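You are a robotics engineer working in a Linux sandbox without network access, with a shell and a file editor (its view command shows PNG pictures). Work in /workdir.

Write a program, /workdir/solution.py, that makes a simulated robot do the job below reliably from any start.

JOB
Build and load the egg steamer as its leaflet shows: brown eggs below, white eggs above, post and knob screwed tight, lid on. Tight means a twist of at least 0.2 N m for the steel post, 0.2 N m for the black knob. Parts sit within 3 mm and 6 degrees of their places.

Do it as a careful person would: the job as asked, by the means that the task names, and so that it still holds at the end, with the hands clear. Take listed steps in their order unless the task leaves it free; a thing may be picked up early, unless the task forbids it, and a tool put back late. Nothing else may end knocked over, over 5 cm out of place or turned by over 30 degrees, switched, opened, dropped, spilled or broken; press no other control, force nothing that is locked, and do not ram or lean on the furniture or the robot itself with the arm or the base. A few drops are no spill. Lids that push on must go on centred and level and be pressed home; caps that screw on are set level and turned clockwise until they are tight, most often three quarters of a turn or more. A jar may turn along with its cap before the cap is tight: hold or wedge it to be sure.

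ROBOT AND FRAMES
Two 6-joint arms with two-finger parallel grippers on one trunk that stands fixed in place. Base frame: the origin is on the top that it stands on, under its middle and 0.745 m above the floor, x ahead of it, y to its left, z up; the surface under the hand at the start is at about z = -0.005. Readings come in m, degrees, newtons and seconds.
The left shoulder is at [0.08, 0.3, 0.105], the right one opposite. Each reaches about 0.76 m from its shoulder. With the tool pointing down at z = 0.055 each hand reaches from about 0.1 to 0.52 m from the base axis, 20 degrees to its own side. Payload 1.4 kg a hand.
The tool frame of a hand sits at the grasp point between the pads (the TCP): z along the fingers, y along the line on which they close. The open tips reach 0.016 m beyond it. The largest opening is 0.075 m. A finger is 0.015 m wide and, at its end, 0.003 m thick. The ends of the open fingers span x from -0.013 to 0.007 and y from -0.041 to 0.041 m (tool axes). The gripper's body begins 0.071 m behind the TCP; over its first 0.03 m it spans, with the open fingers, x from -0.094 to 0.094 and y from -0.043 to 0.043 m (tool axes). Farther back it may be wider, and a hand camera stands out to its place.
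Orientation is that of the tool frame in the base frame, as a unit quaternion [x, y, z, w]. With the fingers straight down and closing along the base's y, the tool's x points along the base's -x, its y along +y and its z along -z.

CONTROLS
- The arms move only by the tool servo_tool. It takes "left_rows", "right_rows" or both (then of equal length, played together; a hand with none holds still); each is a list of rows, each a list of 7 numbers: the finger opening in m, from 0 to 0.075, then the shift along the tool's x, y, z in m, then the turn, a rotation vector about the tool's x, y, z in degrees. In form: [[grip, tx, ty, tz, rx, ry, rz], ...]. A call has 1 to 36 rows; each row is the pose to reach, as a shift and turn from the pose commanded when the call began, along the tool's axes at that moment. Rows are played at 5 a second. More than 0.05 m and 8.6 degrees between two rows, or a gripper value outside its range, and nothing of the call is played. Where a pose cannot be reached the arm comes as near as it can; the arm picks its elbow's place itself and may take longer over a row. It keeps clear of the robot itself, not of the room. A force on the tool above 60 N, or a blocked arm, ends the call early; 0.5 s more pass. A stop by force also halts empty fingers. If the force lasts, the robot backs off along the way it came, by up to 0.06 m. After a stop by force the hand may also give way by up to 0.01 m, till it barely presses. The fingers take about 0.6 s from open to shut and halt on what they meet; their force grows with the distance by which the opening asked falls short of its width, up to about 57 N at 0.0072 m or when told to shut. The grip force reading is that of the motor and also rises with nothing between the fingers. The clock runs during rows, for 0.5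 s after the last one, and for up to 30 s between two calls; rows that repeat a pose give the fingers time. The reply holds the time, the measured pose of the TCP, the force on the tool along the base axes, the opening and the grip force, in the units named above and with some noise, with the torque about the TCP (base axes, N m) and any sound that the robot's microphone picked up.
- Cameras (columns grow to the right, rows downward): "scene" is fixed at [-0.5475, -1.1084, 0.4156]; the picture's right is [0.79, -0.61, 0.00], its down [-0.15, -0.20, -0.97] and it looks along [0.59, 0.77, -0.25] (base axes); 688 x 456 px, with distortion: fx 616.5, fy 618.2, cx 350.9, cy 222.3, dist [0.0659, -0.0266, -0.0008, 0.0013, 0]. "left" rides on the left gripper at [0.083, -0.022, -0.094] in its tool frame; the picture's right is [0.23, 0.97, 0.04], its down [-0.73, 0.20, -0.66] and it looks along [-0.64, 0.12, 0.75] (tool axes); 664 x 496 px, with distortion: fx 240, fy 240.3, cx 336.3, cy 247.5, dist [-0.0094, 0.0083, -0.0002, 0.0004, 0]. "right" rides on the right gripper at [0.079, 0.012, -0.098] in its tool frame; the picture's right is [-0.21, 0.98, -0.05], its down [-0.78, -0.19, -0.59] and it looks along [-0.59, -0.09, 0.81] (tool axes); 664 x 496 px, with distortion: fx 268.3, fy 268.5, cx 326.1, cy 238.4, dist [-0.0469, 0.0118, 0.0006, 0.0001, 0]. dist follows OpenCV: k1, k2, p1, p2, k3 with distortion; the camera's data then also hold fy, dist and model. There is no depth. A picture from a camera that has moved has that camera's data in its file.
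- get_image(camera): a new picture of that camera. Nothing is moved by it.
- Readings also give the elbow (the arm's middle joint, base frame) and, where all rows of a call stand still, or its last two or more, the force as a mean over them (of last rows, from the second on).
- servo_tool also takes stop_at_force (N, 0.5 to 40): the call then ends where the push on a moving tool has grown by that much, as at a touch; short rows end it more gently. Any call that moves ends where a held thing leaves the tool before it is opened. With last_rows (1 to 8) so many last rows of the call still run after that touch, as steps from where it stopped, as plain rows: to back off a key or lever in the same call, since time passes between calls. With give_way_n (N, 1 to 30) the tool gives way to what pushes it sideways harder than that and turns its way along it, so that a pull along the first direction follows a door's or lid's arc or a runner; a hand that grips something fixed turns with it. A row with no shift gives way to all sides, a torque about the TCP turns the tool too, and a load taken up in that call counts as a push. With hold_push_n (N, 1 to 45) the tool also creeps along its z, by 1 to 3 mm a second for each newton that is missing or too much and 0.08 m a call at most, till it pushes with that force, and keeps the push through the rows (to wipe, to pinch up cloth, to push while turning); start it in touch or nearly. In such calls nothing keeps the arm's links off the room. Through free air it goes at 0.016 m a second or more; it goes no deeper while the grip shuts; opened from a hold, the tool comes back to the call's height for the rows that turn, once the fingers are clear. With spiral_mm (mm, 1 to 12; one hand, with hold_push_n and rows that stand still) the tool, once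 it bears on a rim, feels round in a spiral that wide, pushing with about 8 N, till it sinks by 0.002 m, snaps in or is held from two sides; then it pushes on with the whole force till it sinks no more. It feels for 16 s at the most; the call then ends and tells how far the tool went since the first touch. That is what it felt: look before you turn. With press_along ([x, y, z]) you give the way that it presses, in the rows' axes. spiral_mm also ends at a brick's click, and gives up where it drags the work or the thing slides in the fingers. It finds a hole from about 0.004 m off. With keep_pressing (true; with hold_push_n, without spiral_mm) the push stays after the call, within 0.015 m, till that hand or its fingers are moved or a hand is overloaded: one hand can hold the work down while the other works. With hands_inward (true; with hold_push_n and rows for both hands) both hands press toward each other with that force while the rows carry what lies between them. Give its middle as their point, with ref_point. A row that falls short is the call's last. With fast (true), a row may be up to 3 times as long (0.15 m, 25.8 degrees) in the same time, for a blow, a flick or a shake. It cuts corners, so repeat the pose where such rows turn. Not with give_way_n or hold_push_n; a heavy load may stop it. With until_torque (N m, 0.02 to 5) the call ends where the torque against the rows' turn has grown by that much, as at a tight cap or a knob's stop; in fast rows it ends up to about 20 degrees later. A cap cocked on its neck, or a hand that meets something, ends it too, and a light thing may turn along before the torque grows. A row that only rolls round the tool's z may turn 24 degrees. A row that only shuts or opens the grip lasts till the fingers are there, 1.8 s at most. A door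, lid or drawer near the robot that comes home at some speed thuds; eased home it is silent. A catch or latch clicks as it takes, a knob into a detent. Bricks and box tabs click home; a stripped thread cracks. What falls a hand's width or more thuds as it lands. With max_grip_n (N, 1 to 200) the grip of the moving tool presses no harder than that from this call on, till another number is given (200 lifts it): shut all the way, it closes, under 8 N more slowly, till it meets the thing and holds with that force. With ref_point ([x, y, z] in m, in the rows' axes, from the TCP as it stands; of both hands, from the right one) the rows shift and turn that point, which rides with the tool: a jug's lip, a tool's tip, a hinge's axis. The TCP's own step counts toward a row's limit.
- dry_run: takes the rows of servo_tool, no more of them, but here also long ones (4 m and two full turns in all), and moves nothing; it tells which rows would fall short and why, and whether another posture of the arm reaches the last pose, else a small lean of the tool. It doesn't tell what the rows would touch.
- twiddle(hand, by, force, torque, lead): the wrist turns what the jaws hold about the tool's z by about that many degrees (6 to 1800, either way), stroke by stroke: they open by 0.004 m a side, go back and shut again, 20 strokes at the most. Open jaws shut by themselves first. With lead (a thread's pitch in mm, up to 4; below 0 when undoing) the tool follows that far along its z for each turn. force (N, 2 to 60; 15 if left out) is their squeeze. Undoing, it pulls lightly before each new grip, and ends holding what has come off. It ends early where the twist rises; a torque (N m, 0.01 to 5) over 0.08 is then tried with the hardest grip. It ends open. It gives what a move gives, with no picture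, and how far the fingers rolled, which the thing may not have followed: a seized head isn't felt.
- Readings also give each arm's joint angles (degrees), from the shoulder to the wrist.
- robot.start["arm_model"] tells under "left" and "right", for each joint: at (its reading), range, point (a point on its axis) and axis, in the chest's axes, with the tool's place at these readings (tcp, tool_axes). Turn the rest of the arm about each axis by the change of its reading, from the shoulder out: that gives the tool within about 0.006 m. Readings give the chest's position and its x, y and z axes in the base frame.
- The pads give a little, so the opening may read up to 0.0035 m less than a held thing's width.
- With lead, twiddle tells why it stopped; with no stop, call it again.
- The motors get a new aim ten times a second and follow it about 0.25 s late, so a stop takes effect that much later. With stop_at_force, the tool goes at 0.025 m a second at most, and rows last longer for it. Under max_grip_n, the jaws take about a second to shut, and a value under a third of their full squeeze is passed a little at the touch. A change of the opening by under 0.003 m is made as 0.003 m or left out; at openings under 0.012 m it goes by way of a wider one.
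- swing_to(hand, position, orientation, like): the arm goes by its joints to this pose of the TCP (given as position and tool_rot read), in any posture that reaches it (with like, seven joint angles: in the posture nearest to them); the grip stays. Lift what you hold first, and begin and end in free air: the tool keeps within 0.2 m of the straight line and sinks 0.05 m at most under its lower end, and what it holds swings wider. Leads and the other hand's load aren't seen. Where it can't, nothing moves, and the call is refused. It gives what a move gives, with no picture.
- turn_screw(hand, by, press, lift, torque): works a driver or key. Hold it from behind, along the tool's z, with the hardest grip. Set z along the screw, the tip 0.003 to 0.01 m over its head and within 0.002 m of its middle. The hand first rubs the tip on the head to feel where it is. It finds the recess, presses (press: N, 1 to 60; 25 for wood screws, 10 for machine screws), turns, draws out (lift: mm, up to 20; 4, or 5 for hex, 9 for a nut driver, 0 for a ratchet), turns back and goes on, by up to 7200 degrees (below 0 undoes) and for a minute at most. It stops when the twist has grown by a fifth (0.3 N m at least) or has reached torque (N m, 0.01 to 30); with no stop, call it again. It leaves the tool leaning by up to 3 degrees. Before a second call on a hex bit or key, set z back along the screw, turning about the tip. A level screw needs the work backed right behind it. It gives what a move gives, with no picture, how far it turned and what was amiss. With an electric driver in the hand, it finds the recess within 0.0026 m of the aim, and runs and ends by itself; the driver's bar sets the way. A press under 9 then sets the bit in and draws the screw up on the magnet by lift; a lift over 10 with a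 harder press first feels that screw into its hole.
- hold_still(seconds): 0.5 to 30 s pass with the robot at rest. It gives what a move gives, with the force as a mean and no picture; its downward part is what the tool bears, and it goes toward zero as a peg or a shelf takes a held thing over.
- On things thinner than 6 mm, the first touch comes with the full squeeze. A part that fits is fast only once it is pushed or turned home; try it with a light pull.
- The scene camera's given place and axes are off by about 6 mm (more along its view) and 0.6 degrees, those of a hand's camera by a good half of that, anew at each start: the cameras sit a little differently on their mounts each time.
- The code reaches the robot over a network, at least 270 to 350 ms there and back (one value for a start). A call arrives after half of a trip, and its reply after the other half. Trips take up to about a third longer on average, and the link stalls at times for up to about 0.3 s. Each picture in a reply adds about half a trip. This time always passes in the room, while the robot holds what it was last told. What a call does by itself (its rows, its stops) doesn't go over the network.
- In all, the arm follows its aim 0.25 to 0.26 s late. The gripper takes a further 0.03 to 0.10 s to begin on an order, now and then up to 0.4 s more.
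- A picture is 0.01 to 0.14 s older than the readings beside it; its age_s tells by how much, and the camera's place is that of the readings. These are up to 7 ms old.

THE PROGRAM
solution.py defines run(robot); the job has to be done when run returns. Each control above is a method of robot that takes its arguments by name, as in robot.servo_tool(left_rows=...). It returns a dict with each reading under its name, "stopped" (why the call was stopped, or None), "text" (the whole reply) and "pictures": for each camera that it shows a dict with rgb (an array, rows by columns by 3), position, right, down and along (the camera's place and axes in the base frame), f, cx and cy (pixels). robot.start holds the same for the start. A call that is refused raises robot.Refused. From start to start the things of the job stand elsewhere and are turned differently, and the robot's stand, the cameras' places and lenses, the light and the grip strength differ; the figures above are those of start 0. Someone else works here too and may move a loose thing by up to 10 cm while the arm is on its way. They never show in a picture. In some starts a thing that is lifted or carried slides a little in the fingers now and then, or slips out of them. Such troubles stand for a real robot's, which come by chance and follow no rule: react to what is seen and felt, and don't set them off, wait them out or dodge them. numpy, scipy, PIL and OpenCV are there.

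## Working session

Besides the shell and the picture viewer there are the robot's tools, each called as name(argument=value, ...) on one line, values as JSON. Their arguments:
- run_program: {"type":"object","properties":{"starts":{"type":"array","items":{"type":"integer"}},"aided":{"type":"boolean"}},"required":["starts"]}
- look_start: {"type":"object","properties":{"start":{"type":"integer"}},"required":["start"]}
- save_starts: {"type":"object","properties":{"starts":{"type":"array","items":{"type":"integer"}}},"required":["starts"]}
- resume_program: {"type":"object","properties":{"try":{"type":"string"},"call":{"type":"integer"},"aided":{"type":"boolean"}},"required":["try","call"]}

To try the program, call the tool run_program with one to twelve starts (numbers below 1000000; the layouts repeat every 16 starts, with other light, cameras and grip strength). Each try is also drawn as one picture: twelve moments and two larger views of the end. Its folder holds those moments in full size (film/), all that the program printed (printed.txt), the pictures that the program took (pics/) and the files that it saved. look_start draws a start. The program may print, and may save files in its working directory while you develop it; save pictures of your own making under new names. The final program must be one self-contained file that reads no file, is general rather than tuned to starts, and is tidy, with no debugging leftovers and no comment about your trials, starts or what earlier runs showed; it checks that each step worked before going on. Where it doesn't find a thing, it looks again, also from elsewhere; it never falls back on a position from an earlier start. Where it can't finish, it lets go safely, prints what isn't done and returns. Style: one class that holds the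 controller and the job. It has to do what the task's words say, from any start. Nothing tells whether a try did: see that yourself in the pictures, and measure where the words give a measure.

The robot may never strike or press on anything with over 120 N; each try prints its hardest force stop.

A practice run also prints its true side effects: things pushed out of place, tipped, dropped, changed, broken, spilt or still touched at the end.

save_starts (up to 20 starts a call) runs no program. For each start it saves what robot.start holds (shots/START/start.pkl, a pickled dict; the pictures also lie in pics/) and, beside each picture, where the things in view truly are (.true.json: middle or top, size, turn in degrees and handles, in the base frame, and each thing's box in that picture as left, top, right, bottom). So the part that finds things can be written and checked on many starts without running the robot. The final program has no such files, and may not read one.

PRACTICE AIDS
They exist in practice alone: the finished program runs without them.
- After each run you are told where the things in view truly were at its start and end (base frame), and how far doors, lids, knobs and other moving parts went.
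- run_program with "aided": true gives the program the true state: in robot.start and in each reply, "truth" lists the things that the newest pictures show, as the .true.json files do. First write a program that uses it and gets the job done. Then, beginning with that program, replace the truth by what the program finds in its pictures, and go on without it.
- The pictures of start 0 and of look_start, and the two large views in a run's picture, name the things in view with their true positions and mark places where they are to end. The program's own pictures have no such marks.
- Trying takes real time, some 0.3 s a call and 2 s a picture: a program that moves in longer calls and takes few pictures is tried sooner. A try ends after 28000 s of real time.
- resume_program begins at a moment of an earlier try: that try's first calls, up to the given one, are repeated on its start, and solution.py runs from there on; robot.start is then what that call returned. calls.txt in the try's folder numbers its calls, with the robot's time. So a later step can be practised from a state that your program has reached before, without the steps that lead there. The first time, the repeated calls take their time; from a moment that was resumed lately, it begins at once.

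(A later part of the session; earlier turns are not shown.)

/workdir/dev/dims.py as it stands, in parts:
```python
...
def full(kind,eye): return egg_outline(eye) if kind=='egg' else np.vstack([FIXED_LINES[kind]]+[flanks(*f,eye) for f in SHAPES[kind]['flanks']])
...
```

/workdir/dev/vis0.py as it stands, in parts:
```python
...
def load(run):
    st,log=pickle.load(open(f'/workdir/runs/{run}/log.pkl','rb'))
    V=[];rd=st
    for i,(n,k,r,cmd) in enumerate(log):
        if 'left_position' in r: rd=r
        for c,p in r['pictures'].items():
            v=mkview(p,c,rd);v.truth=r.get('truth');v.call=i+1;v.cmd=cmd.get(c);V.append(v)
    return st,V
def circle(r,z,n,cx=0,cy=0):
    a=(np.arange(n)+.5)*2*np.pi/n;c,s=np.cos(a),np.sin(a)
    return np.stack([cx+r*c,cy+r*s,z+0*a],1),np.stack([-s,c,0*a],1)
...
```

```bash
cd /workdir; cat src/c_vision.py
```

```text
# ---------------------------------------------------------------- pictures

def make_view(camera, picture):
    """A picture with its lens data and colour gradients."""
    colour = cv2.GaussianBlur(np.asarray(picture['rgb'], np.float32), (0, 0), 0.8)
    vivid = 2 * colour - colour.mean(2, keepdims=True)
    gain = 100 / 32 / (cv2.GaussianBlur(colour.mean(2), (0, 0), 8) + 60)[..., None]
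    U, _, V = np.linalg.svd(np.array([picture['right'], picture['down'], picture['along']], float).T)
    view = SimpleNamespace(
        camera=camera, picture=picture, colour=colour, given=pose(np.multiply(picture['position'], 1000), U @ V),
        focus=np.array([picture['f'], picture.get('fy', picture['f'])]),
        centre=np.array([picture['cx'], picture['cy']]), lens=np.array(picture.get('dist', np.zeros(5)), float),
        gx=cv2.Scharr(vivid, -1, 1, 0) * gain, gy=cv2.Scharr(vivid, -1, 0, 1) * gain,
        free=np.ones(colour.shape[:2], bool))
    view.rough = np.sqrt((view.gx ** 2 + view.gy ** 2).sum(2))
    view.grain = max(0.5, float(np.median(view.rough)))
    return view


def project(view, points):
    depth = np.maximum(points[..., 2], 1)
    x, y = np.clip(points[..., 0] / depth, -9, 9), np.clip(points[..., 1] / depth, -9, 9)
    k1, k2, p1, p2, k3 = view.lens
    r = np.minimum(x * x + y * y, 3.2)
    gain = 1 + r * (k1 + r * (k2 + r * k3))
    return np.stack([x * gain + 2 * p1 * x * y + p2 * (r + 2 * x * x),
                     y * gain + p1 * (r + 2 * y * y) + 2 * p2 * x * y], -1) * view.focus + view.centre


def in_picture(view, pixels):
    rows, columns = view.free.shape
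    u, v = pixels[..., 0], pixels[..., 1]
    inside = (u > 2) & (u < columns - 3) & (v > 2) & (v < rows - 3)
    inside[inside] = view.free[v[inside].round().astype(int), u[inside].round().astype(int)]
    return inside


def sample(image, pixels, mode=cv2.INTER_LINEAR):
    return cv2.remap(image, pixels.astype(np.float32), None, mode, borderMode=cv2.BORDER_REPLICATE)


def find_edges(view, pixels, normals, reach, shade):
    """Signed distance along each normal to the best edge of that direction, and whether there is one.

    Where shade is not zero, the picture has to get brighter (+1) or darker (-1) along the normal."""
    steps = np.arange(-reach - 0.5, reach + 0.6, 0.5)
    spots = pixels[:, None] + steps[:, None] * normals[:, None]
    aside = normals[:, None, ::-1] * [1.5, -1.5]
    gx, gy = (sum(sample(g, spots + k * aside, cv2.INTER_CUBIC) for k in (-1, 0, 1)) / 3 for g in (view.gx, view.gy))
    nx, ny = normals[:, None, :1], normals[:, None, 1:]
    slope = gx * nx + gy * ny
    across, along = np.linalg.norm(slope, axis=2), np.linalg.norm(gx * ny - gy * nx, axis=2)
    middle = across[:, 1:-1]
    peaks = (middle > across[:, :-2]) & (middle >= across[:, 2:]) & (middle > 1.5 * view.grain)
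    peaks &= (middle > 2 * along[:, 1:-1]) & (slope[:, 1:-1].sum(2) * np.reshape(shade, (-1, 1)) >= 0)
    merit = peaks * np.sqrt(middle) * np.exp(-0.5 * (steps[1:-1] / (0.6 * reach)) ** 2)
    i, j = np.arange(len(pixels)), merit.argmax(1)
    before, top, after = across[i, j], across[i, j + 1], across[i, j + 2]
    return steps[j + 1] + 0.25 * (before - after) / np.minimum(before - 2 * top + after, -1e-6), merit[i, j] > 0


def edge_gaps(view, M, scale, lines, reach):
    """Compares an outline (rows of point, tangent, shade) at pose M in the camera's frame with the picture.

    Gives the gaps in pixels, which points found an edge, and the gaps' slopes by shift, turn and scale."""
    points = carry(M, lines[:, :3] * scale)
    pixels = project(view, points)
    along = unit(project(view, points + 0.1 * lines[:, 3:6] @ M[:3, :3].T) - pixels)
    normals = along[:, ::-1] * [1, -1]
    gaps, found = find_edges(view, pixels, normals, reach, lines[:, 6])
    push = np.stack([((project(view, points + 0.1 * axis) - pixels) * normals).sum(1) * 10 for axis in M[:3, :3].T], 1)
    return gaps * found, found, np.c_[push, np.cross(lines[:, :3] * scale, push), (push * lines[:, :3]).sum(1)]


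def fit_outline(view, M, scale, visible, prior, reaches, start=None):
    """Pulls an outline onto the picture's edges, within a prior covariance of shift, turn and scale."""
    stiffness = np.linalg.inv(prior)
    change = np.zeros(7) if start is None else np.r_[untwist(inverse(M) @ start), 0]
    for reach in reaches:
        N, size = M @ twist(change), scale + change[6]
        lines = visible(N, size)
        if len(lines) < 8:
            return None
        gaps, found, slopes = edge_gaps(view, N, size, lines, reach)
        step = np.zeros(7)
        for _ in range(4):
            weights = found / (1 + ((gaps - slopes @ step) / (0.4 * reach)) ** 2) ** 2 / (0.4 * reach) ** 2
            information = slopes.T * weights @ slopes
            step = np.linalg.solve(information + stiffness, slopes.T * weights @ gaps - stiffness @ change)
        change = np.r_[untwist(twist(change) @ twist(step)), change[6] + step[6]]
    hits = found & (np.abs(gaps - slopes @ step) < 0.9)
    return SimpleNamespace(pose=M @ twist(change), scale=scale + change[6], information=information,
                           pull=slopes.T * weights @ (gaps - slopes @ step), support=hits.mean(), count=len(lines),
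                           strain=float(change @ stiffness @ change), lines=lines, hits=hits)


SKY_STEP, SKY_ROWS, SKY_COLUMNS, EDGE_WAYS = 0.3 * DEG, 320, 1200, 12


def on_sky(rays, tangents):
    """Row (from straight down), column (bearing) and edge direction of world rays."""
    east = unit(np.stack([-rays[..., 1], rays[..., 0], 0 * rays[..., 0]], -1))
    way = np.arctan2((tangents * np.cross(unit(rays), east)).sum(-1), (tangents * east).sum(-1))
    row = np.arctan2(np.hypot(rays[..., 0], rays[..., 1]), -rays[..., 2]) / SKY_STEP
    column = np.arctan2(rays[..., 1], rays[..., 0]) / SKY_STEP
    return np.minimum(row.round().astype(int), SKY_ROWS - 1), column.round().astype(int), way / np.pi * EDGE_WAYS


def world_rays(view, camera, pixels):
    matrix = np.array([[view.focus[0], 0, view.centre[0]], [0, view.focus[1], view.centre[1]], [0, 0, 1]])
    flat = cv2.undistortPoints(np.asarray(pixels, float).reshape(-1, 1, 2), matrix, view.lens)[:, 0]
    return unit(np.c_[flat, np.ones(len(flat))]) @ camera[:3, :3].T


def sky_maps(view, camera):
    """Nearness to an edge, by edge direction, over the rays about the camera's plumb line.

    In these maps a thing that circles the camera's foot only shifts along the columns."""
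    xx, yy, xy = (cv2.GaussianBlur((a * b).sum(2), (0, 0), 0.6)
                  for a, b in ((view.gx, view.gx), (view.gy, view.gy), (view.gx, view.gy)))
    angle, strength = 0.5 * np.arctan2(2 * xy, xx - yy), np.sqrt(np.hypot(xx - yy, 2 * xy)) / view.grain
    edges = cv2.Canny((50 * strength * np.cos(angle)).astype(np.int16), (50 * strength * np.sin(angle)).astype(np.int16),
                      75, 140, L2gradient=True)
    edges[0, 0] = 255
    v, u = np.nonzero(edges)
    rays = world_rays(view, camera, np.c_[u, v])
    ways = on_sky(rays, world_rays(view, camera, np.c_[u - np.sin(angle[v, u]), v + np.cos(angle[v, u])]) - rays)[2]
    down, around = np.meshgrid(np.arange(SKY_ROWS) * SKY_STEP, np.arange(SKY_COLUMNS) * SKY_STEP, indexing='ij')
    sky = np.stack([np.sin(down) * np.cos(around), np.sin(down) * np.sin(around), -np.cos(down)], -1)
    pixels = project(view, (1000 * sky @ camera[:3, :3]).astype(np.float32))
    seen = in_picture(view, pixels)
    maps = np.zeros((EDGE_WAYS, SKY_ROWS, SKY_COLUMNS), np.int8)
    for way in range(EDGE_WAYS):
        chosen = (np.abs(wrap(ways - way, EDGE_WAYS)) < 1.25) & view.free[v, u]
        blank = np.ones(edges.shape, np.uint8)
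        blank[v[chosen], u[chosen]] = 0
        near = np.exp(-0.5 * (np.minimum(cv2.distanceTransform(blank, cv2.DIST_L2, 3), 9) / 1.5) ** 2)
        maps[way] = seen * sample(100 * near - 80 * cv2.blur(near, (25, 25)) - 12, pixels)
    return maps


def table_scores(maps, eye, kind, rests, scale, spots):
    """How well a part fits the edge maps at each spot of the table, and its best rest pose there.

    The eye's height counts from the table; the rest pose is turned by the spot's bearing from the eye."""
    offsets = spots - eye[:2]
    ranges, bearings = np.hypot(offsets[..., 0], offsets[..., 1]), np.arctan2(offsets[..., 1], offsets[..., 0])
    radii = [max(0, ranges.min() - 5)]
    while radii[-1] < min(ranges.max() + 5, 2.6 * eye[2]) or len(radii) % 8:
        radii.append(radii[-1] + min(6, 1.3 * SKY_STEP * (eye[2] + radii[-1] ** 2 / eye[2])))
    radii = np.array(radii)
    weight = (maps[0, 100:] != 0).sum(0) @ np.exp(1j * SKY_STEP * np.arange(SKY_COLUMNS))
    columns = np.clip(wrap(bearings - np.angle(weight)) / SKY_STEP, -320, 320) + np.angle(weight) / SKY_STEP
    first, width = int(columns.min()) - 3, int(np.ptp(columns)) + 7
    strips = np.lib.stride_tricks.sliding_window_view(np.concatenate([maps, maps[..., :width]], 2), width, 2)
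    scores = np.zeros((len(rests), len(radii), width), np.float32)
    for (i, rest), j in itertools.product(enumerate(rests), range(0, len(radii), 8)):
        lines = outline(kind, carry(inverse(rest), np.array([-radii[j + 4], 0, eye[2]]) / scale))
        rays = carry(rest, lines[:, :3]) * scale - Z * eye[2] + radii[j:j + 8, None, None] * X
        row, column, way = on_sky(rays, lines[:, 3:6] @ rest[:3, :3].T)
        picked = strips[way.round().astype(int) % EDGE_WAYS, row, (column + first) % SKY_COLUMNS]
        scores[i, j:j + 8] = picked.sum(1, dtype=np.int16) / (100 * len(lines))
    best = cv2.dilate(scores.max(0), np.ones((3, 3), np.uint8))
    cells = np.stack([columns - first, np.interp(ranges, radii, np.arange(len(radii)))], -1)
    covered = (ranges < radii[-1]) & (np.abs(wrap(bearings - np.angle(weight))) < 320 * SKY_STEP)
    return sample(best, cells) * covered, sample(scores.argmax(0).astype(np.uint8), cells, cv2.INTER_NEAREST)


def grid_about(x_span, y_span, step=3.0):
    return np.stack(np.meshgrid(np.arange(*x_span, step), np.arange(*y_span, step), indexing='ij'), -1)


TABLE_GRID = grid_about((-150, 760), (-750, 750))


def peaks(scores, count):
    tops = np.argwhere((scores >= cv2.dilate(scores, np.ones((11, 11), np.uint8))) & (scores > 0))
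    return [tuple(top) for top in tops[np.argsort(-scores[tuple(tops.T)])[:count]]]


def colours_at(view, points):
    """Colours at those points of the camera's frame that the picture shows."""
    pixels = project(view, points)
    return sample(view.colour, pixels[None])[0][in_picture(view, pixels)]


def redness(colours):
    return (colours[..., 0] - colours[..., 1]) / (colours[..., 0] + colours[..., 1] + 15)


def looks_like(view, M, scale, name):
    """Whether the colours at pose M suit the named part; None where the picture doesn't tell."""
    height, radius = {'egg': (0, 24), 'knob': (12, 13), 'post': (30, 9), 'lid': (71, 9)}.get(name.split()[-1], (0, 0))
    if not radius:
        return True
    middle = carry(M, Z * height * scale)
    right = unit(np.cross(middle, Y))
    disc = ring(radius * scale, 0, 16)[:, :2] @ [right, np.cross(unit(middle), right)]
    inner = middle + np.vstack([0.2 * disc, 0.4 * disc, 0.55 * disc])
    inside, outside = colours_at(view, inner), colours_at(view, middle + np.vstack([1.7 * disc, 2.4 * disc]))
    if len(inside) < 30 or len(outside) < 12 or middle[2] < 20:
        return None
    light, red = (np.median(inside.mean(1)) + 3) / (np.median(outside.mean(1)) + 3), np.median(redness(inside))
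    pixels = project(view, inner)
    rough = np.percentile(sample(view.rough, pixels[None])[0][in_picture(view, pixels)], 70) - view.grain
    smooth = rough * view.focus[0] / middle[2] < 4
    return bool({'brown egg': red > 0.12 and smooth, 'white egg': abs(red) < 0.12 and light > 0.75 and smooth,
                 'steel post': abs(red) < 0.16}.get(name, abs(red) < 0.14 and light < 0.85))


SUPPORT = {'base': 0.6, 'rack': 0.55, 'post': 0.5, 'knob': 0.65, 'collar': 0.5, 'lid': 0.5, 'egg': 0.7}
MAY_LIE = ('post', 'knob', 'egg')


def resting_spread(kind, lying, shift=4):
    if kind == 'egg':
        return spread((shift, shift, 4), (15, 15, 15) if lying else (8, 8, 0.1))
    return spread((shift, shift, 0.3 if lying else 0.05), (0.5, 0.5, 6) if lying else (0.03, 0.03, 6 * (kind == 'rack')))
```

```bash
cd /workdir; cat src/d_state.py src/e_find.py
```

```text
# ---------------------------------------------------------------- the controller and the job

def spread(shift, degrees):
    """Covariance of a pose from its standard deviations."""
    return np.diag(np.r_[np.ones(3) * shift, np.ones(3) * degrees * DEG] ** 2)


def flex(hand, q):
    """How far the joints give under the hand's weight without their motors noticing."""
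    levers = carry(tool_at(hand, q), np.array([-30, 0, -90])) - arm_points(hand, q)
    out, aside = (levers @ turn(Z * q[0]))[:, :2].T
    return np.array([0, 1.05 * out[0], -0.3 * out[1], 2.45 * out[2], -3 * aside[3] * np.cos(q[1:4].sum()), 0]) * DEG / 500


def jacobian(hand, q):
    """Shift and turn of the tool, in the base's axes, for each joint."""
    T = tool_at(hand, q)
    return np.kron(np.eye(2), T[:3, :3]) @ np.array([untwist(inverse(T) @ tool_at(hand, q + step)) * 1e6
                                                     for step in np.eye(6) * 1e-6]).T


def arm_doubt(hand):
    """Covariance of the stand's pose and the joints' zeros, which together leave the tool about right at home."""
    mix = np.eye(12)
    mix[:3, 6:] = -jacobian(hand, HOME)[:3]
    return mix @ np.diag(np.r_[2, 2, 2, np.array([0.4, 0.4, 0.2, 0.6, 0.3, 0.3, 2.8, 2.2, 2.6]) * DEG] ** 2) @ mix.T


HOME = np.array([0, 25, 75, 80, 0, 0]) * DEG
SWAY = np.array([0.14, 0.09, 0.07, 0.12, 0.1, 0.1]) * DEG
KEPT_VIEWS = 20


class EggSteamerJob:
    """Keeps one Kalman estimate of the arms' errors and the parts' poses, and works from it."""

    def __init__(self, robot):
        self.robot = robot
        self.reading, self.q, self.opening = {}, {}, {}
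        self.take_reading(robot.start)
        self.value, self.covariance = {}, np.zeros((0, 0))
        self.add_unknown('table', [-5.], [[5. ** 2]])
        self.add_unknown('scale', [1.04], [[0.06 ** 2]])
        self.add_unknown('scene', np.zeros(6), spread((6, 6, 12), 0.6))
        self.mount, self.sways, self.serial = {}, {}, itertools.count()
        for hand in SIDE:
            self.mount[hand] = inverse(tool_at(hand, self.q[hand])) @ make_view(hand, robot.start['pictures'][hand]).given
            self.add_unknown((hand, 'mount'), np.zeros(6), spread((2.2, 2.2, 5), 0.35))
            self.add_unknown((hand, 'arm'), np.r_[-1, 0, -2.8, 0, -0.9 * DEG, np.zeros(7)], arm_doubt(hand))
            self.sways[hand] = [(next(self.serial), self.q[hand])]
            self.add_unknown(self.sways[hand][0][0], np.zeros(6), np.diag(SWAY ** 2))
        self.things = []
        self.start_motion()

    def take_reading(self, reply):
        self.reading = reply
        for hand, side in SIDE.items():
            a = reply[hand + '_joint angles']
            axes = tool_at(hand, np.array([-side * a[0], a[1], a[3], a[4], side * (90 - a[5]), -side * a[6]]) * DEG)[:3, :3]
            self.q[hand] = joints_for(hand, pose(np.multiply(reply[hand + '_position'], 1000), axes))
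            self.opening[hand] = 1000 * reply[hand + '_gripper_width']

    # ------------------------------------------------------------ the estimate

    @property
    def scale(self):
        return self.value['scale'][0]

    @property
    def table(self):
        return self.value['table'][0]

    def slots(self, *names):
        ends = dict(zip(self.value, np.cumsum([len(v) for v in self.value.values()])))
        return np.concatenate([np.arange(ends[name] - len(self.value[name]), ends[name]) for name in names])

    def drop_unknown(self, name):
        if name in self.value:
            gone = self.slots(name)
            self.covariance = np.delete(np.delete(self.covariance, gone, 0), gone, 1)
            del self.value[name]

    def add_unknown(self, name, value, covariance):
        self.drop_unknown(name)
        self.value[name] = np.array(value, float)
        self.covariance = np.pad(self.covariance, (0, len(value)))
        self.loosen(name, covariance)

    def loosen(self, name, covariance):
        self.covariance[np.ix_(self.slots(name), self.slots(name))] += covariance

    def snapshot(self):
        return {name: value.copy() for name, value in self.value.items()}, self.covariance.copy()

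    def kept_sway(self, hand, q):
        """The share of the joints' latest play and flex that still holds in another posture."""
        way = np.linalg.norm(q - self.sways[hand][-1][1])
        return np.exp(-way / (25 * DEG))

    def renew_sway(self, hand):
        old, new, kept = self.sways[hand][-1][0], next(self.serial), self.kept_sway(hand, self.q[hand])
        if kept > 0.99:
            return
        self.add_unknown(new, kept * self.value[old], np.zeros((6, 6)))
        self.covariance[self.slots(new)] = kept * self.covariance[self.slots(old)]
        self.covariance[:, self.slots(new)] = kept * self.covariance[:, self.slots(old)]
        self.loosen(new, (1 - kept ** 2) * np.diag(SWAY ** 2))
        self.loosen((hand, 'arm'), (1 - kept) * np.diag(np.r_[[0.1] * 3, [0.015 * DEG] * 9] ** 2))
        self.sways[hand].append((new, self.q[hand]))
        if len(self.sways[hand]) > KEPT_VIEWS:
            self.drop_unknown(self.sways[hand].pop(0)[0])

    def tool(self, hand, q=None, sway=None):
        """Where the tool truly is at these joint readings."""
        q = self.q[hand] if q is None else q
        if sway is None:
            sway = self.kept_sway(hand, q) * self.value[self.sways[hand][-1][0]]
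        return self.stand(hand) @ tool_at(hand, q + self.value[hand, 'arm'][6:] + sway + flex(hand, q))

    def stand(self, hand):
        return pose(SHOULDER[hand]) @ twist(self.value[hand, 'arm']) @ pose(-SHOULDER[hand])

    def joints(self, hand, T):
        """The joint readings at which the tool truly is at this pose."""
        q = joints_for(hand, inverse(self.stand(hand)) @ T) - self.value[hand, 'arm'][6:]
        q -= flex(hand, q)
        return q - self.kept_sway(hand, q) * self.value[self.sways[hand][-1][0]]

    def camera(self, view):
        if view.camera == 'scene':
            return view.given @ twist(self.value['scene'])
        return self.tool(view.camera, view.q, self.value[view.sway]) @ self.lens_mount(view.camera)

    def lens_mount(self, hand):
        return self.mount[hand] @ twist(self.value[hand, 'mount'])

    def frame(self, bearer):
        if bearer == 'table':
            return pose(Z * self.table)
        return self.tool(bearer) if isinstance(bearer, str) else self.where(bearer)

    def where(self, thing):
        change = self.value[thing.key]
        return self.frame(thing.bearer) @ pose(thing.pose[:3, 3] + change[:3], turn(change[3:]) @ thing.pose[:3, :3])

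    def put(self, thing, bearer, T, covariance, pivot=None):
        """Notes that a thing is at pose T and goes with the table, a hand or another thing."""
        thing.bearer, thing.pose = bearer, inverse(self.frame(bearer)) @ T
        lever = np.eye(6)
        if pivot is not None:
            lever[:3, 3:] = np.cross(np.eye(3), thing.pose[:3, 3] - pivot).T
        self.add_unknown(thing.key, np.zeros(6), lever @ covariance @ lever.T)

    def unknowns_of(self, bearer):
        if bearer == 'table':
            return ['table']
        if isinstance(bearer, str):
            return [(bearer, 'arm'), self.sways[bearer][-1][0]]
        return [bearer.key] + self.unknowns_of(bearer.bearer)

    def linearise(self, model, names):
        """A model's pose and scale, and their slopes by the whole estimate."""
        M, scale = model()
        back, slopes = inverse(M), np.zeros((7, len(self.covariance)))
        for name in set(names):
            for i, slot in enumerate(self.slots(name)):
                self.value[name][i] += 1e-5
                moved, grown = model()
                self.value[name][i] -= 1e-5
                D = back @ moved
                slopes[:, slot] = np.array([*D[:3, 3], D[2, 1], D[0, 2], D[1, 0], grown - scale]) * 1e5
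        return M, scale, slopes

    def learn(self, model, names, fit, floor):
        """Iterated Kalman step with an outline fit; the floor is what the fit itself may be off by."""
        values, vectors = np.linalg.eigh(fit.information)
        root = (vectors * np.sqrt(np.maximum(values, 1e-9))).T
        wanted, noise = np.linalg.solve(root.T, fit.pull), np.eye(7) + root @ floor @ root.T
        start = np.concatenate(list(self.value.values()))
        change, cuts = np.zeros(len(start)), np.cumsum([len(v) for v in self.value.values()])[:-1]
        for _ in range(3):
            M, scale, slopes = self.linearise(model, names)
            H = root @ slopes
            miss = wanted - root @ np.r_[untwist(inverse(fit.pose) @ M), scale - fit.scale] + H @ change
            gain = np.linalg.solve(H @ self.covariance @ H.T + noise, H @ self.covariance).T
            step, change = gain @ miss - change, gain @ miss
            self.value = dict(zip(self.value, np.split(start + change, cuts)))
            if np.abs(slopes @ step)[3:6].max() < 0.5 * DEG:
                break
        self.covariance -= gain @ (H @ self.covariance)
        self.covariance = (self.covariance + self.covariance.T) / 2

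    # ------------------------------------------------------------ seeing

    def view(self, camera):
        view = make_view(camera, self.robot.get_image(camera=camera)['pictures'][camera])
        for hand in SIDE:
            self.renew_sway(hand)
        if camera in SIDE:
            view.q, view.sway, view.opening = self.q[camera], self.sways[camera][-1][0], self.opening[camera]
            view.free = gripper_mask(view, self.lens_mount(camera), view.opening)
        return view

    def sight_fingers(self, views):
        """Finds how a camera sits on its hand from the fingers in pictures that share one opening."""
        hand, lines = views[0].camera, finger_outline(views[0].camera, views[0].opening)
        view = make_view(hand, dict(views[0].picture, rgb=np.mean([v.picture['rgb'] for v in views], 0)))

        def model():
            return inverse(self.lens_mount(hand)), 1.0

        floor = np.diag(np.r_[[0.15] * 3, [0.1 * DEG] * 3, 1e-4] ** 2)
        M, scale, slopes = self.linearise(model, [(hand, 'mount')])
        fit = fit_outline(view, M, scale, lambda N, _: lines[in_picture(view, project(view, carry(N, lines[:, :3])))],
                          slopes @ self.covariance @ slopes.T + floor, (24, 16, 12, 8, 5, 3, 2, 1.5))
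        if fit and fit.support > 0.5:
            self.learn(model, [(hand, 'mount')], fit, floor)

    def visible_lines(self, view, thing):
        """A function that gives the thing's unhidden outline for a pose in the camera's frame."""
        camera, here = self.camera(view), self.where(thing)
        sight = unit(here[:3, 3] - camera[:3, 3])
        screens = []
        for other in self.things:
            there = self.where(other)
            if other is not thing and np.linalg.norm(np.cross(there[:3, 3] - camera[:3, 3], sight)) < 190:
                screens.append((inverse(there) @ camera, SHAPES[other.kind]['solids']))

        def visible(M, scale):
            lines = outline(thing.kind, inverse(M)[:3, 3] / scale)
            points = carry(M, lines[:, :3] * scale)
            shown = in_picture(view, project(view, points)) & (points[:, 2] > 20)
            for into, solids in screens:
                shown &= ~hidden(carry(into, points) / scale, into[:3, 3] / scale, solids, 0)
            visible.share = shown.mean()
            return lines[shown]

        return visible

    def measure(self, view, thing, start=None):
        """Fits a thing's outline in a picture, near where it is thought to be."""
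        def model():
            return inverse(self.camera(view)) @ self.where(thing), self.scale

        hand = view.camera
        names = ['scale'] + self.unknowns_of(thing)
        names += [(hand, 'arm'), (hand, 'mount'), view.sway] if hand in SIDE else ['scene']
        visible = self.visible_lines(view, thing)
        lines = visible(*model())
        if len(lines) < 12:
            return None
        M, scale, slopes = self.linearise(model, names)
        blur = np.linalg.norm(M[:3, 3]) / view.focus[0]
        size = np.linalg.norm(np.ptp(lines[:, :3], axis=0)) / 2
        floor = np.diag(np.r_[[0.3 * blur] * 3, [0.4 * blur / size] * 3, 0.4 * blur / size] ** 2)
        prior = slopes @ self.covariance @ slopes.T + floor
        rows = edge_gaps(view, M, scale, lines, 1)[2]
        doubt = 2.5 * np.sqrt(((rows @ prior) * rows).sum(1).max())
        reaches = [r for r in (12, 8, 8, 5, 5, 3, 3) if r < (doubt + 3 if start is None else 6)] + [2, 1.5, 1.5]
        fit = fit_outline(view, M, scale, visible, prior, reaches, start)
        if fit:
            fit.share, fit.blur = visible.share, blur
            fit.accept = lambda: self.learn(model, names, fit, floor)
        return fit

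    # ------------------------------------------------------------ finding the parts

    def new_thing(self, name, T, covariance):
        thing = SimpleNamespace(name=name, kind=name.split()[-1], key=next(self.serial))
        self.put(thing, 'table', T, covariance)
        return thing

    def find_base(self, views):
        """Finds the red base with the arms' errors still unknown, and learns most of them from it."""
        guesses = []
        for view in views:
            camera = self.camera(view)
            maps, sizes = sky_maps(view, camera), np.arange(0.86, 1.25, 0.035)
            scores = np.array([table_scores(maps, camera[:3, 3] - Z * self.table, 'base', [pose()], size, TABLE_GRID)[0]
                               for size in sizes])
            for cell in peaks(scores.max(0), 2):
                M = inverse(camera) @ pose((*TABLE_GRID[cell], self.table))
                M[:3, 3] /= sizes[scores[:, cell[0], cell[1]].argmax()]
                wall = redness(colours_at(view, carry(M, ring(66, 28, 36)[:, :3])))
                if (wall > 0.2).sum() > 5:
                    guesses.append((scores.max(0)[cell], view, M))
        base = None
        for score, view, M in sorted(guesses, key=lambda guess: -guess[0]):
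            M[:3, 3] *= self.scale
            T = self.camera(view) @ M
            thing = base or self.new_thing('steamer base', pose((*T[:2, 3], self.table)), spread((30, 30, 0.05), 0.02))
            fit = self.measure(view, thing, pose(M[:3, 3], (inverse(self.camera(view)) @ self.where(thing))[:3, :3]))
            if fit and fit.support > 0.6 and fit.share > 0.5 and fit.strain < 30:
                fit.accept()
                base = thing
            elif base is None:
                self.drop_unknown(thing.key)
        if base:
            self.things.append(base)
        return base

    def score_table(self, views, kind, lying, spots):
        """Sums over the pictures how well a part fits at each spot; also gives its likeliest pose at a cell."""
        rests, total, layers = rest_poses(kind, lying), np.zeros(spots.shape[:2], np.float32), []
        for view in views:
            eye = view.mapped_from[:3, 3] - Z * self.table
            scores, choice = table_scores(view.maps, eye, kind, rests, self.scale, spots)
            scores *= np.minimum(1, 350 ** 2 / (((spots - eye[:2]) ** 2).sum(-1) + eye[2] ** 2))
            total += scores
            layers.append((scores, choice, eye))

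        def pose_at(cell):
            _, choice, eye = max(layers, key=lambda layer: layer[0][cell])
            rest = spin(Z * bearing(spots[cell] - eye[:2])) @ rests[choice[cell]]
            return pose(np.r_[spots[cell], self.table] + rest[:3, 3] * self.scale, rest[:3, :3])

        return cv2.GaussianBlur(total, (0, 0), 0.8), pose_at

    def map_edges(self, views):
        for view in views:
            view.mapped_from = self.camera(view)
            view.maps = sky_maps(view, view.mapped_from)

    def follow(self, views, thing, most=6):
        """Measures a thing in the nearest pictures that show it. Gives how sure they are of it, from 0 to 1."""
        place, weights, supports = self.where(thing)[:3, 3], [], []
        ranges = [np.linalg.norm(self.camera(view)[:3, 3] - place) for view in views]
        for i in np.argsort(ranges):
            fit = self.measure(views[i], thing) if ranges[i] < 700 and len(weights) < most else None
            if fit and fit.share > 0.35:
                if fit.support > SUPPORT[thing.kind] and fit.strain < 25:
                    fit.accept()
                weights.append(fit.share ** 2 / fit.blur)
                supports.append(fit.support - 0.25 * (looks_like(views[i], fit.pose, fit.scale, thing.name) is False))
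        best = np.argsort(-np.multiply(weights, np.power(supports, 3)))[:3]
        weights, supports = np.array(weights)[best], np.array(supports)[best]
        return (weights @ supports + 0.2 * (SUPPORT[thing.kind] - 0.25)) / (weights.sum() + 0.2)

    def middle(self, thing):
        return carry(self.where(thing), Z * MIDDLE[thing.kind] * self.scale)

    def taken(self, spot):
        return any(np.linalg.norm(self.middle(other)[:2] - spot) < min(EXTENT[other.kind], 65) * self.scale + 6
                   for other in self.things if other.bearer == 'table')

    def seek(self, views, name, count=1, spots=TABLE_GRID):
        """Adds the best matches of a named part in these pictures to the known things, and gives them."""
        kind, trials, found = name.split()[-1], [], []
        for lying in (False, True)[:1 + (kind in MAY_LIE)]:
            scores, pose_at = self.score_table(views, kind, lying, spots)
            tried = 0
            for cell in peaks(scores, 50):
                if tried > count + 2 or self.taken(spots[cell]):
                    continue
                T = pose_at(cell)
                votes = [looks_like(view, inverse(view.mapped_from) @ T, self.scale, name) for view in views
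                         if apart(view.mapped_from, T) < 600]
                if votes.count(True) > 0.4 * votes.count(False):
                    before, tried = self.snapshot(), tried + 1
                    merit = self.follow(views, self.new_thing(name, T, resting_spread(kind, lying)), 4)
                    self.value, self.covariance = before
                    trials.append((merit + 0.05 * scores[cell], spots[cell], T, lying))
        note(name, *['%.2f%s' % (m, p.astype(int)) + 'L' * l for m, p, _, l in sorted(trials, key=lambda t: -t[0])])
        for merit, spot, T, lying in sorted(trials, key=lambda trial: -trial[0]):
            if merit > SUPPORT[kind] and len(found) < count and not self.taken(spot):
                found.append(self.new_thing(name, T, resting_spread(kind, lying)))
                self.follow(views, found[-1])
                self.things.append(found[-1])
        return found

    def named(self, name):
        return [thing for thing in self.things if thing.name == name]

    def seek_missing(self, views):
        for names in (('egg rack', 'glass collar', 'brown egg'), KIT):
            self.map_edges(views)
            for name in names:
                if len(self.named(name)) < KIT[name]:
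                    self.seek(views, name, KIT[name] - len(self.named(name)))
        return [name for name in KIT if len(self.named(name)) < KIT[name]]

    def map_clutter(self, views):
        """Gives every spot that shows neither bare table nor a part the height that something there may have."""
        floor = np.c_[TABLE_GRID.reshape(-1, 2), np.full(TABLE_GRID.size // 2, self.table)]
        bare, blue, seen = np.zeros((3, len(floor)))
        for view in views:
            camera = self.camera(view)
            points = carry(inverse(camera), floor)
            pixels = project(view, points)
            ranges = np.linalg.norm(points, axis=1)
            free = view.free.astype(np.uint8)
            for thing in self.things:
                hull = carry(inverse(camera) @ self.where(thing), HULLS[thing.kind] * self.scale * 1.04)
                if hull[:, 2].min() > 10:
                    cv2.fillConvexPoly(free, cv2.convexHull(project(view, hull).astype(np.int32)), 0)
            shown = np.flatnonzero(in_picture(SimpleNamespace(free=cv2.erode(free, np.ones((9, 9))) > 0), pixels)
                                   & (ranges < 750) & (points[:, 2] > 20))
            u, v = pixels[shown].round().astype(int).T
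            colours = np.log(view.colour[v, u] + 8)
            tints = colours - colours.mean(1, keepdims=True)
            plain = cv2.blur(view.rough, (5, 5))[v, u] < 1.6 * view.grain + 0.5
            near = plain & (floor[shown, 0] > 0) & (floor[shown, 0] < 500) & (np.abs(floor[shown, 1]) < 600)
            near &= tints[:, 2] - tints[:, 0] < 0.3
            if near.sum() > 1500:
                tints -= np.median(tints[near], 0)
                light = colours.mean(1) - np.median(colours[near].mean(1))
                weight = (300 / ranges[shown]) ** 4
                seen[shown] += weight
                bare[shown] += weight * (plain & (np.linalg.norm(tints, axis=1) < 0.09) & (np.abs(light) < 0.8))
                blue[shown] += weight * (tints[:, 2] - tints[:, 0] > 0.3)
        bare, blue = (((votes > 0.35 * seen) & (seen > 0)).reshape(TABLE_GRID.shape[:2]) for votes in (bare, blue))
        for thing in self.things:
            bare |= np.linalg.norm(TABLE_GRID - self.middle(thing)[:2], axis=2) < EXTENT[thing.kind] * self.scale + 12
        disc = cv2.getStructuringElement(cv2.MORPH_ELLIPSE, (9, 9))
        tray = cv2.dilate(cv2.morphologyEx(blue.astype(np.uint8), cv2.MORPH_CLOSE, disc, iterations=2), disc)
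        tray = cv2.morphologyEx(tray, cv2.MORPH_OPEN, disc, iterations=4) > 0
        unknown = cv2.morphologyEx((~bare & ~tray).astype(np.uint8), cv2.MORPH_OPEN, disc)
        depth = 3 * cv2.distanceTransform(unknown, cv2.DIST_L2, 3)
        self.clutter = np.maximum(np.minimum(2.5 * depth, np.where(TABLE_GRID[..., 0] > 480, 270, 55)), 19 * tray)
```

```bash
cd /workdir; cat dev/lib0.py; cat dev/off.py; cat dev/t3.py
```

```text
import numpy as np, cv2, pickle, time, os
from scipy.spatial.transform import Rotation as Rot, Slerp

def unit(v):
    v=np.asarray(v,float); return v/np.linalg.norm(v)
def rot(axis,deg):
    return Rot.from_rotvec(unit(axis)*np.radians(deg)).as_matrix()
DOWN=np.diag([-1.,1.,-1.])
def down(yaw,pitch=0):
    "pitch>0: fingers point outward (away from the camera side)"
    return rot([0,0,1],yaw)@rot([0,1,0],-pitch)@DOWN

class Ctl:
    def __init__(s,robot):
        s.r=robot; s.last=robot.start; s.log=[]
        s.cmd={h:s.read(h) for h in('left','right')}
        s.grip={h:s.last[h+'_gripper_width'] for h in s.cmd}
        s.n=0
    def read(s,h):
        return np.array(s.last[h+'_position']),Rot.from_quat(s.last[h+'_tool_rot']).as_matrix()
    def call(s,name,**k):
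        t=time.time()
        r=getattr(s.r,name)(**k); s.n+=1
        if 'left_position' in r: s.last=r
        s.log.append((name,k,r,{h:s.cmd[h] for h in s.cmd}))
        s.dt=time.time()-t
        return r
    def rep(s,h,tag=''):
        p,R=s.read(h); pc,Rc=s.cmd[h]
        print(s.n,tag,h,'t',s.last['time_s'],'p',p.round(4),'err',((p-pc)*1000).round(1),np.degrees(Rot.from_matrix(R@Rc.T).as_rotvec()).round(1),'F',s.last[h+'_contact_force'],'T',s.last[h+'_ft_torque'],'w',s.last[h+'_gripper_width'],'q',s.last[h+'_joint angles'],s.last['stopped'],'real %.1f'%s.dt)
    def move(s,h,p,R=None,grip=None,step=0.03,astep=7,hold=0,**k):
        p0,R0=s.cmd[h]; p=np.array(p,float); R=R0 if R is None else R
        if grip is not None: s.grip[h]=grip
        d=R0.T@(p-p0); rv=np.degrees(Rot.from_matrix(R0.T@R).as_rotvec())
        n=max(1,int(np.ceil(max(np.linalg.norm(d)/step,np.linalg.norm(rv)/astep))))
        rows=[[s.grip[h],*(d*min(i,n)/n),*(rv*min(i,n)/n)] for i in range(1,n+1+hold)]
        rows=[[float(x) for x in r] for r in rows]
        s.cmd[h]=(p,R)
        return s.call('servo_tool',**{h+'_rows':rows},**k)
    def swing(s,h,p,R):
        r=s.call('swing_to',hand=h,position=[float(x) for x in p],orientation=[float(x) for x in Rot.from_matrix(R).as_quat()])
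        s.cmd[h]=(np.array(p,float),R); return r
    def pic(s,c):
        return s.call('get_image',camera=c)
    def save(s):
        pickle.dump((s.r.start,s.log),open('log.pkl','wb'))
    def qread(s,h):
        return canon(h,s.last[h+'_joint angles'])
    def jrep(s,h,tag=''):
        p,R=s.read(h); pc,Rc=s.cmd[h]; a=ik(h,pc,Rc)
        print(s.n,tag,'t',s.last['time_s'],'p',(p*1000).round(1),'err',((p-pc)*1000).round(1),'dq',np.degrees(s.qread(h)-a).round(1),'F',s.last[h+'_contact_force'],s.last['stopped'] or '',[k for k in s.last if 'reach' in k] or '')
    def go(s,h,p,R,grip=None,hold=1):
        p0,R0=s.cmd[h]; a0=ik(h,p0,R0); a1=ik(h,p,R)
        assert margin(a1)>0,(p,a1)
        if grip is not None: s.grip[h]=grip
        n=1
        while True:
            P=[fk(h,a0+(a1-a0)*i/n) for i in range(n+1)]
            if all(np.linalg.norm(a[0]-b[0])<0.035 and Rot.from_matrix(a[1].T@b[1]).magnitude()<np.radians(7.5) for a,b in zip(P,P[1:])): break
            n+=1
        P=P[1:]+[P[-1]]*hold
        while P:
            Q,P=P[:20],P[20:]; p0,R0=s.cmd[h]
            rows=[[float(x) for x in [s.grip[h],*(R0.T@(a-p0)),*np.degrees(Rot.from_matrix(R0.T@b).as_rotvec())]] for a,b in Q]
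            s.cmd[h]=Q[-1]; r=s.call('servo_tool',**{h+'_rows':rows})
        return r
    def both(s,goal,grip=None):
        A={h:(ik(h,*s.cmd[h]),ik(h,*goal[h])) for h in goal}
        for h in goal:
            assert margin(A[h][1])>1,(h,goal[h],A[h][1])
            if grip is not None: s.grip[h]=grip
        n=1
        while True:
            P={h:[fk(h,a+(b-a)*i/n) for i in range(n+1)] for h,(a,b) in A.items()}
            if all(np.linalg.norm(a[0]-b[0])<0.045 and Rot.from_matrix(a[1].T@b[1]).magnitude()<np.radians(8) for p in P.values() for a,b in zip(p,p[1:])): break
            n+=1
        for i in range(1,n+1,20):
            k={}
            for h in goal:
                p0,R0=s.cmd[h];Q=P[h][i:i+20]
                k[h+'_rows']=[[float(x) for x in [s.grip[h],*(R0.T@(a-p0)),*np.degrees(Rot.from_matrix(R0.T@b).as_rotvec())]] for a,b in Q];s.cmd[h]=Q[-1]
            r=s.call('servo_tool',**k)
            bad=[(k,v) for k,v in r.items() if 'reach' in k]
            if bad or r['stopped']:
                print('short',s.n,bad,r['stopped'])
                for h in goal: s.swing(h,*s.cmd[h])
def polar(h,az,r,z,yaw,pitch):
    sg=-SIDE[h];a=np.radians(az*sg)
    return np.array([.06+r*np.cos(a),SIDE[h]*.3+r*np.sin(a),z]),down((az+yaw)*sg,pitch)
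SURVEY=[(-25,.22,.17,-85,10),(-20,.25,.2,-30,20),(0,.26,.22,0,22),(0,.22,.125,0,-8),(42,.24,.22,0,20),(48,.22,.16,20,0),(55,.2,.16,90,0)]
def survey(c):
    for h in SIDE:
        p,R=c.read(h); c.swing(h,p+[0,0,.01],R)
    for i in range(7):
        c.both({'right':polar('right',*SURVEY[i]),'left':polar('left',*SURVEY[6-i])},grip=0.0 if i in(1,2,4,5) else 0.075)
        c.pic('left');c.pic('right')
        if i in(0,6): c.pic('scene')
"offline harness"
import pickle,glob,sys,time,os
for f in sorted(glob.glob('/workdir/src/[a-c]_*.py')): exec(open(f).read())
exec(''.join(open(f).read() for f in sorted(glob.glob('/workdir/src/[d-x]_*.py'))))
if not hasattr(EggSteamerJob,'start_motion'): EggSteamerJob.start_motion=lambda s:None
np.set_printoptions(precision=2,suppress=True,linewidth=200)
def show(ims,cols=2,fn='/workdir/dev/m.png',sc=1):
    h=max(i.shape[0] for i in ims);w=max(i.shape[1] for i in ims);W=np.zeros((h*((len(ims)+cols-1)//cols),w*cols,3),np.uint8)
    for i,im in enumerate(ims): W[i//cols*h:i//cols*h+im.shape[0],i%cols*w:i%cols*w+im.shape[1]]=im
    cv2.imwrite(fn,cv2.resize(W[...,::-1],None,fx=sc,fy=sc,interpolation=cv2.INTER_AREA))
KIND={'steamer base':'base','egg rack':'rack','glass collar':'collar','glass lid':'lid','brown egg':'egg','white egg':'egg','black knob':'knob','steel post':'post'}
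RUNS=sorted([f.split('/')[-2] for f in glob.glob('/workdir/runs/00[789]_*/log.pkl')],key=lambda r:int(r.split('start')[1]))
def replay(run):
    st,log=pickle.load(open(f'/workdir/runs/{run}/log.pkl','rb'))
    rb=SimpleNamespace(start=st);job=EggSteamerJob(rb);V=[];truth={}
    def gen():
        for n,k,r,cmd in log:
            if 'left_position' in r: job.take_reading(r)
            for c in r['pictures']:
                rb.get_image=lambda camera:r
                v=job.view(c);v.truth=r.get('truth') or [];yield v
    return job,gen()
def alltruth(V):
    T=[]
    for v in V[::-1]:
        for o in v.truth:
            if o['name'] in KIND and not any(p['name']==o['name'] and np.hypot(*np.subtract(p['centre'],o['centre'])[:2])<.02 for p in T): T.append(o)
    return T
def overlay(job,v,k=1,things=None,gamma=.8):
    im=cv2.resize((255*(np.asarray(v.picture['rgb'])/255)**gamma).astype(np.uint8),None,fx=k,fy=k,interpolation=cv2.INTER_CUBIC)
    cs=cv2.findContours(cv2.resize(v.free.astype(np.uint8),None,fx=k,fy=k),cv2.RETR_LIST,cv2.CHAIN_APPROX_NONE)[0];cv2.drawContours(im,cs,-1,(0,90,255),1)
    for t in job.things if things is None else things:
        M=inverse(job.camera(v))@job.where(t);L=job.visible_lines(v,t)(M,job.scale)
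        for p in project(v,carry(M,L[:,:3]*job.scale)): cv2.circle(im,tuple((((p+.5)*k-.5)*16).astype(int)),14,(0,255,0),-1,cv2.LINE_AA,4)
    return im if v.camera=='scene' else np.ascontiguousarray(im[::-1,::-1])
VERB=[1]
def note(*a):
    if VERB[0]: print(*['%.2f'%x if isinstance(x,(float,np.floating)) else x for x in a])
def prep(run):
    job,V=replay(run);V=list(V);T=alltruth(V);job.S=[v for v in V if v.camera=='scene'];V=[v for v in V if v.camera!='scene']
    for h in SIDE:
        for w in(75,0): job.sight_fingers([v for v in V if v.camera==h and abs(v.opening-w)<1])
    for v in V: v.free=gripper_mask(v,job.lens_mount(v.camera),v.opening)
    return job,V,T
import off
from off import *
off.KEPT_VIEWS=40
for run in sys.argv[1:]:
    t=time.time();job,V,T=prep(run);V=V[:16]
    b=job.find_base(V);tb=[o for o in T if o['name']=='steamer base']
    miss=job.seek_missing(V);job.map_clutter(V)
    err=[(t.name,min([job.middle(t)[:2]-np.multiply(o['centre'][:2],1000) for o in T if o['name']==t.name]+[np.array([999,999])],key=np.linalg.norm)) for t in job.things]
    print('RES',run,'%.0fs'%(time.time()-t),'missing',miss,'s %.3f'%job.scale,tb and '%.3f'%(tb[0]['size'][0]/.179),err[0][1],*['%s%.0f'%(n[0]+n.split()[1][0],np.linalg.norm(e-err[0][1])) for n,e in err[1:]])
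    im=cv2.applyColorMap((np.sqrt(job.clutter/270)*255).astype(np.uint8),cv2.COLORMAP_VIRIDIS)[...,::-1].copy()
    px=lambda p:(int((p[1]+750)/3),int((p[0]+150)/3))
    for t in job.things: cv2.circle(im,px(job.middle(t)),int(EXTENT[t.kind]/3),(255,255,255))
    for o in {o['name']:o for v in V+job.S for o in v.truth if o['name'] not in KIND}.values(): cv2.circle(im,px(np.multiply(o['centre'],1000)),int(min(o['size'][:2])*500/3),(255,0,0))
    cv2.imwrite(f'/tmp/{run}.png',im[::-1,::-1,::-1])
```

View /workdir/start0/pics/000_scene.png

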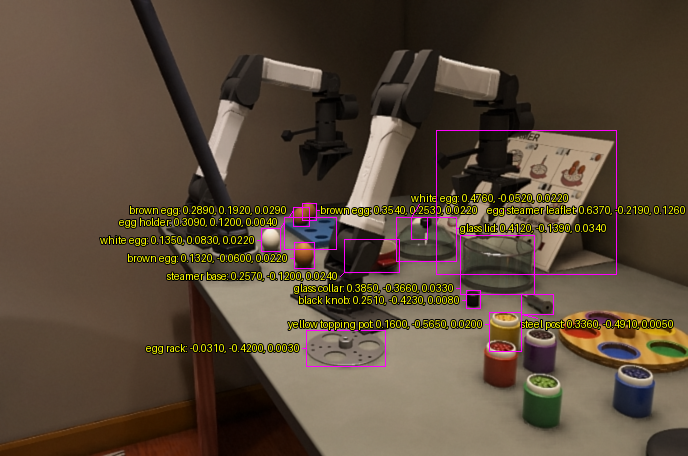

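```bash
cd /workdir/dev; cat truth.py | head -40; ls /tmp/*.png | head -30; grep -h RES /tmp/00*.txt | cut -c1-200
```

```text
import json,glob,sys
for s in range(16):
    fs=glob.glob(f'shots/{s}/pics/*.true.json')
    if not fs: print(s,'none'); continue
    t=json.load(open(fs[0]))['things']
    print('---',s)
    for o in t:
        print(f"{o['name']:22s}",o['centre'],o['size'],o['yaw'],o['tilt'],o['foot_top_z'],{k:v for k,v in o.items() if k not in('name','centre','size','yaw','tilt','foot_top_z','box')} or '')
/tmp/007_start0.png
/tmp/007_start14.png
/tmp/007_start19.png
/tmp/007_start8.png
/tmp/008_start9.png
/tmp/009_start1.png
/tmp/009_start10.png
/tmp/009_start11.png
/tmp/009_start12.png
/tmp/009_start13.png
/tmp/009_start2.png
/tmp/009_start3.png
/tmp/009_start31.png
/tmp/009_start4.png
/tmp/009_start5.png
/tmp/009_start6.png
/tmp/009_start7.png
RES 007_start0 35s missing [] s 0.992 1.000 [-0.27  0.19] er1 er1 gc1 be1 be2 be4 gl1 we1 we12 we1 bk1 sp2
RES 007_start14 36s missing [] s 1.099 1.106 [-0.19 -0.44] er1 er5 gc2 be2 be3 be19 gl2 we3 we16 we3 bk2 sp5
RES 007_start19 37s missing ['brown egg'] s 1.006 1.011 [0.06 0.91] er1 er1 gc1 be1 be2 gl1 we1 we0 we8 bk0 sp4
RES 007_start8 35s missing [] s 1.002 1.011 [-0.78 -0.96] er1 er1 gc1 be2 be2 be2 gl1 we1 we2 we2 bk1 sp4
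RES 008_start9 39s missing ['steel post'] s 1.108 1.117 [-0.1  -0.45] er0 er2 gc1 be2 be1 be2 gl1 we1 we0 we2 bk2
RES 009_start1 35s missing [] s 1.102 1.112 [0.22 2.27] er1 er2 gc1 be1 be2 be1 gl1 we1 we1 we20 bk0 sp4
RES 009_start10 37s missing [] s 1.100 [] [999 999] er0 er0 gc0 be0 be0 gl0 be0 we0 we0 we0 bk0 sp0
RES 009_start11 35s missing [] s 1.109 1.117 [-0.3   1.57] er1 er3 gc1 be1 be12 be3 gl1 we1 we1 we2 bk2 sp5
RES 009_start12 35s missing ['brown egg'] s 0.978 0.989 [-0.82  3.75] er1 er2 gc1 be2 be3 gl2 we1 we4 we2 bk2 sp5
RES 009_start13 34s missing [] s 0.987 0.994 [-0.06  1.45] er1 er1 gc1 be1 be0 be1 gl2 we1 we1 we1 bk1 sp8
RES 009_start2 34s missing [] s 1.010 1.011 [-0.3   0.63] er1 er2 gc2 be1 be3 be1 gl1 we1 we9 we3 bk0 sp4
RES 009_start3 34s missing ['white egg'] s 1.003 1.011 [0.82 1.3 ] er0 er1 gc1 be2 be2 be1 gl1 we1 we1 bk0 sp6
RES 009_start31 34s missing [] s 1.048 1.056 [-0.74  0.38] er1 er1 gc1 be0 be1 be1 gl1 we2 we0 we1 bk1 sp3
RES 009_start4 35s missing ['steel post'] s 1.076 1.084 [0.88 0.74] er1 er0 gc1 be1 be1 gl1 be1 we6 we2 we1 bk2
RES 009_start5 34s missing [] s 1.028 1.034 [-0.46  0.49] er1 er1 gc1 be1 be0 be2 gl1 we1 we1 we1 bk1 sp4
RES 009_start6 33s missing ['white egg', 'steel post'] s 1.041 1.050 [0.14 1.85] er1 er0 gc2 be2 be1 be1 gl1 we1 we2 bk2
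RES 009_start7 34s missing [] s 0.969 0.978 [-0.22  1.89] er1 er0 gc1 be1 be0 be0 gl1 we15 we17 we1 bk1 sp3
```

```bash
cd /workdir/dev; cat > lay.py <<'E'
import pickle,glob,numpy as np,cv2,json
L={}
for f in glob.glob('/workdir/runs/00[5789]_*/log.pkl'):
    s=int(f.split('start')[1].split('/')[0])
    st,log=pickle.load(open(f,'rb'));T=[]
    for n,k,r,cmd in log[::-1]+[(0,0,st,0)]:
        for o in r.get('truth') or []:
            if not any(p['name']==o['name'] and np.hypot(*np.subtract(p['centre'],o['centre'])[:2])<(.02 if 'egg' in o['name'] else 1) for p in T): T.append(o)
    L[s]=T
pickle.dump(L,open('layouts.pkl','wb'))
E
python3 lay.py; cat > lay2.py <<'E'
import pickle,numpy as np,cv2
L=pickle.load(open('layouts.pkl','rb'))
ims=[]
col={'steamer base':(0,0,220),'egg rack':(150,150,150),'glass collar':(200,160,0),'glass lid':(0,160,0),'brown egg':(30,90,160),'white egg':(255,255,255),'black knob':(0,0,0),'steel post':(255,0,255)}
k=3.0
for s in [0,1,2,3,4,5,6,7,8,9,11,12,13,14,31,19]:
    im=np.full((300,480,3),200,np.uint8)
    px=lambda x,y:(int((720-y)/k),int((780-x)/k))
    for y in(300,-300):
        cv2.circle(im,px(60,y),14,(60,60,60),-1)
        for r in(150,500): cv2.circle(im,px(60,y),int(r/k),(120,120,120),1)
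    for o in L[s]:
        c=np.multiply(o['centre'],1000);sz=np.multiply(o['size'],1000)
        if o['name'] in col:
            if o['name']=='steel post':
                a=np.radians(o['yaw']);cv2.circle(im,px(*c[:2]),5,col[o['name']],-1)
            else: cv2.circle(im,px(*c[:2]),int(min(sz[:2])/2/k),col[o['name']],-1 if sz[0]<80 else 2)
        elif sz[0]<450:
            b=cv2.boxPoints(((c[0],c[1]),(sz[0],sz[1]),o['yaw']));cv2.polylines(im,[np.array([px(*p) for p in b])],1,(200,60,60),1)
    cv2.putText(im,str(s),(5,25),0,.8,(0,0,0),2);cv2.rectangle(im,(0,0),(479,299),0);ims.append(im)
cv2.imwrite('m.png',np.vstack([np.hstack(ims[i:i+4]) for i in range(0,16,4)]))
E
python3 lay2.py
```

```text
(no output)
```

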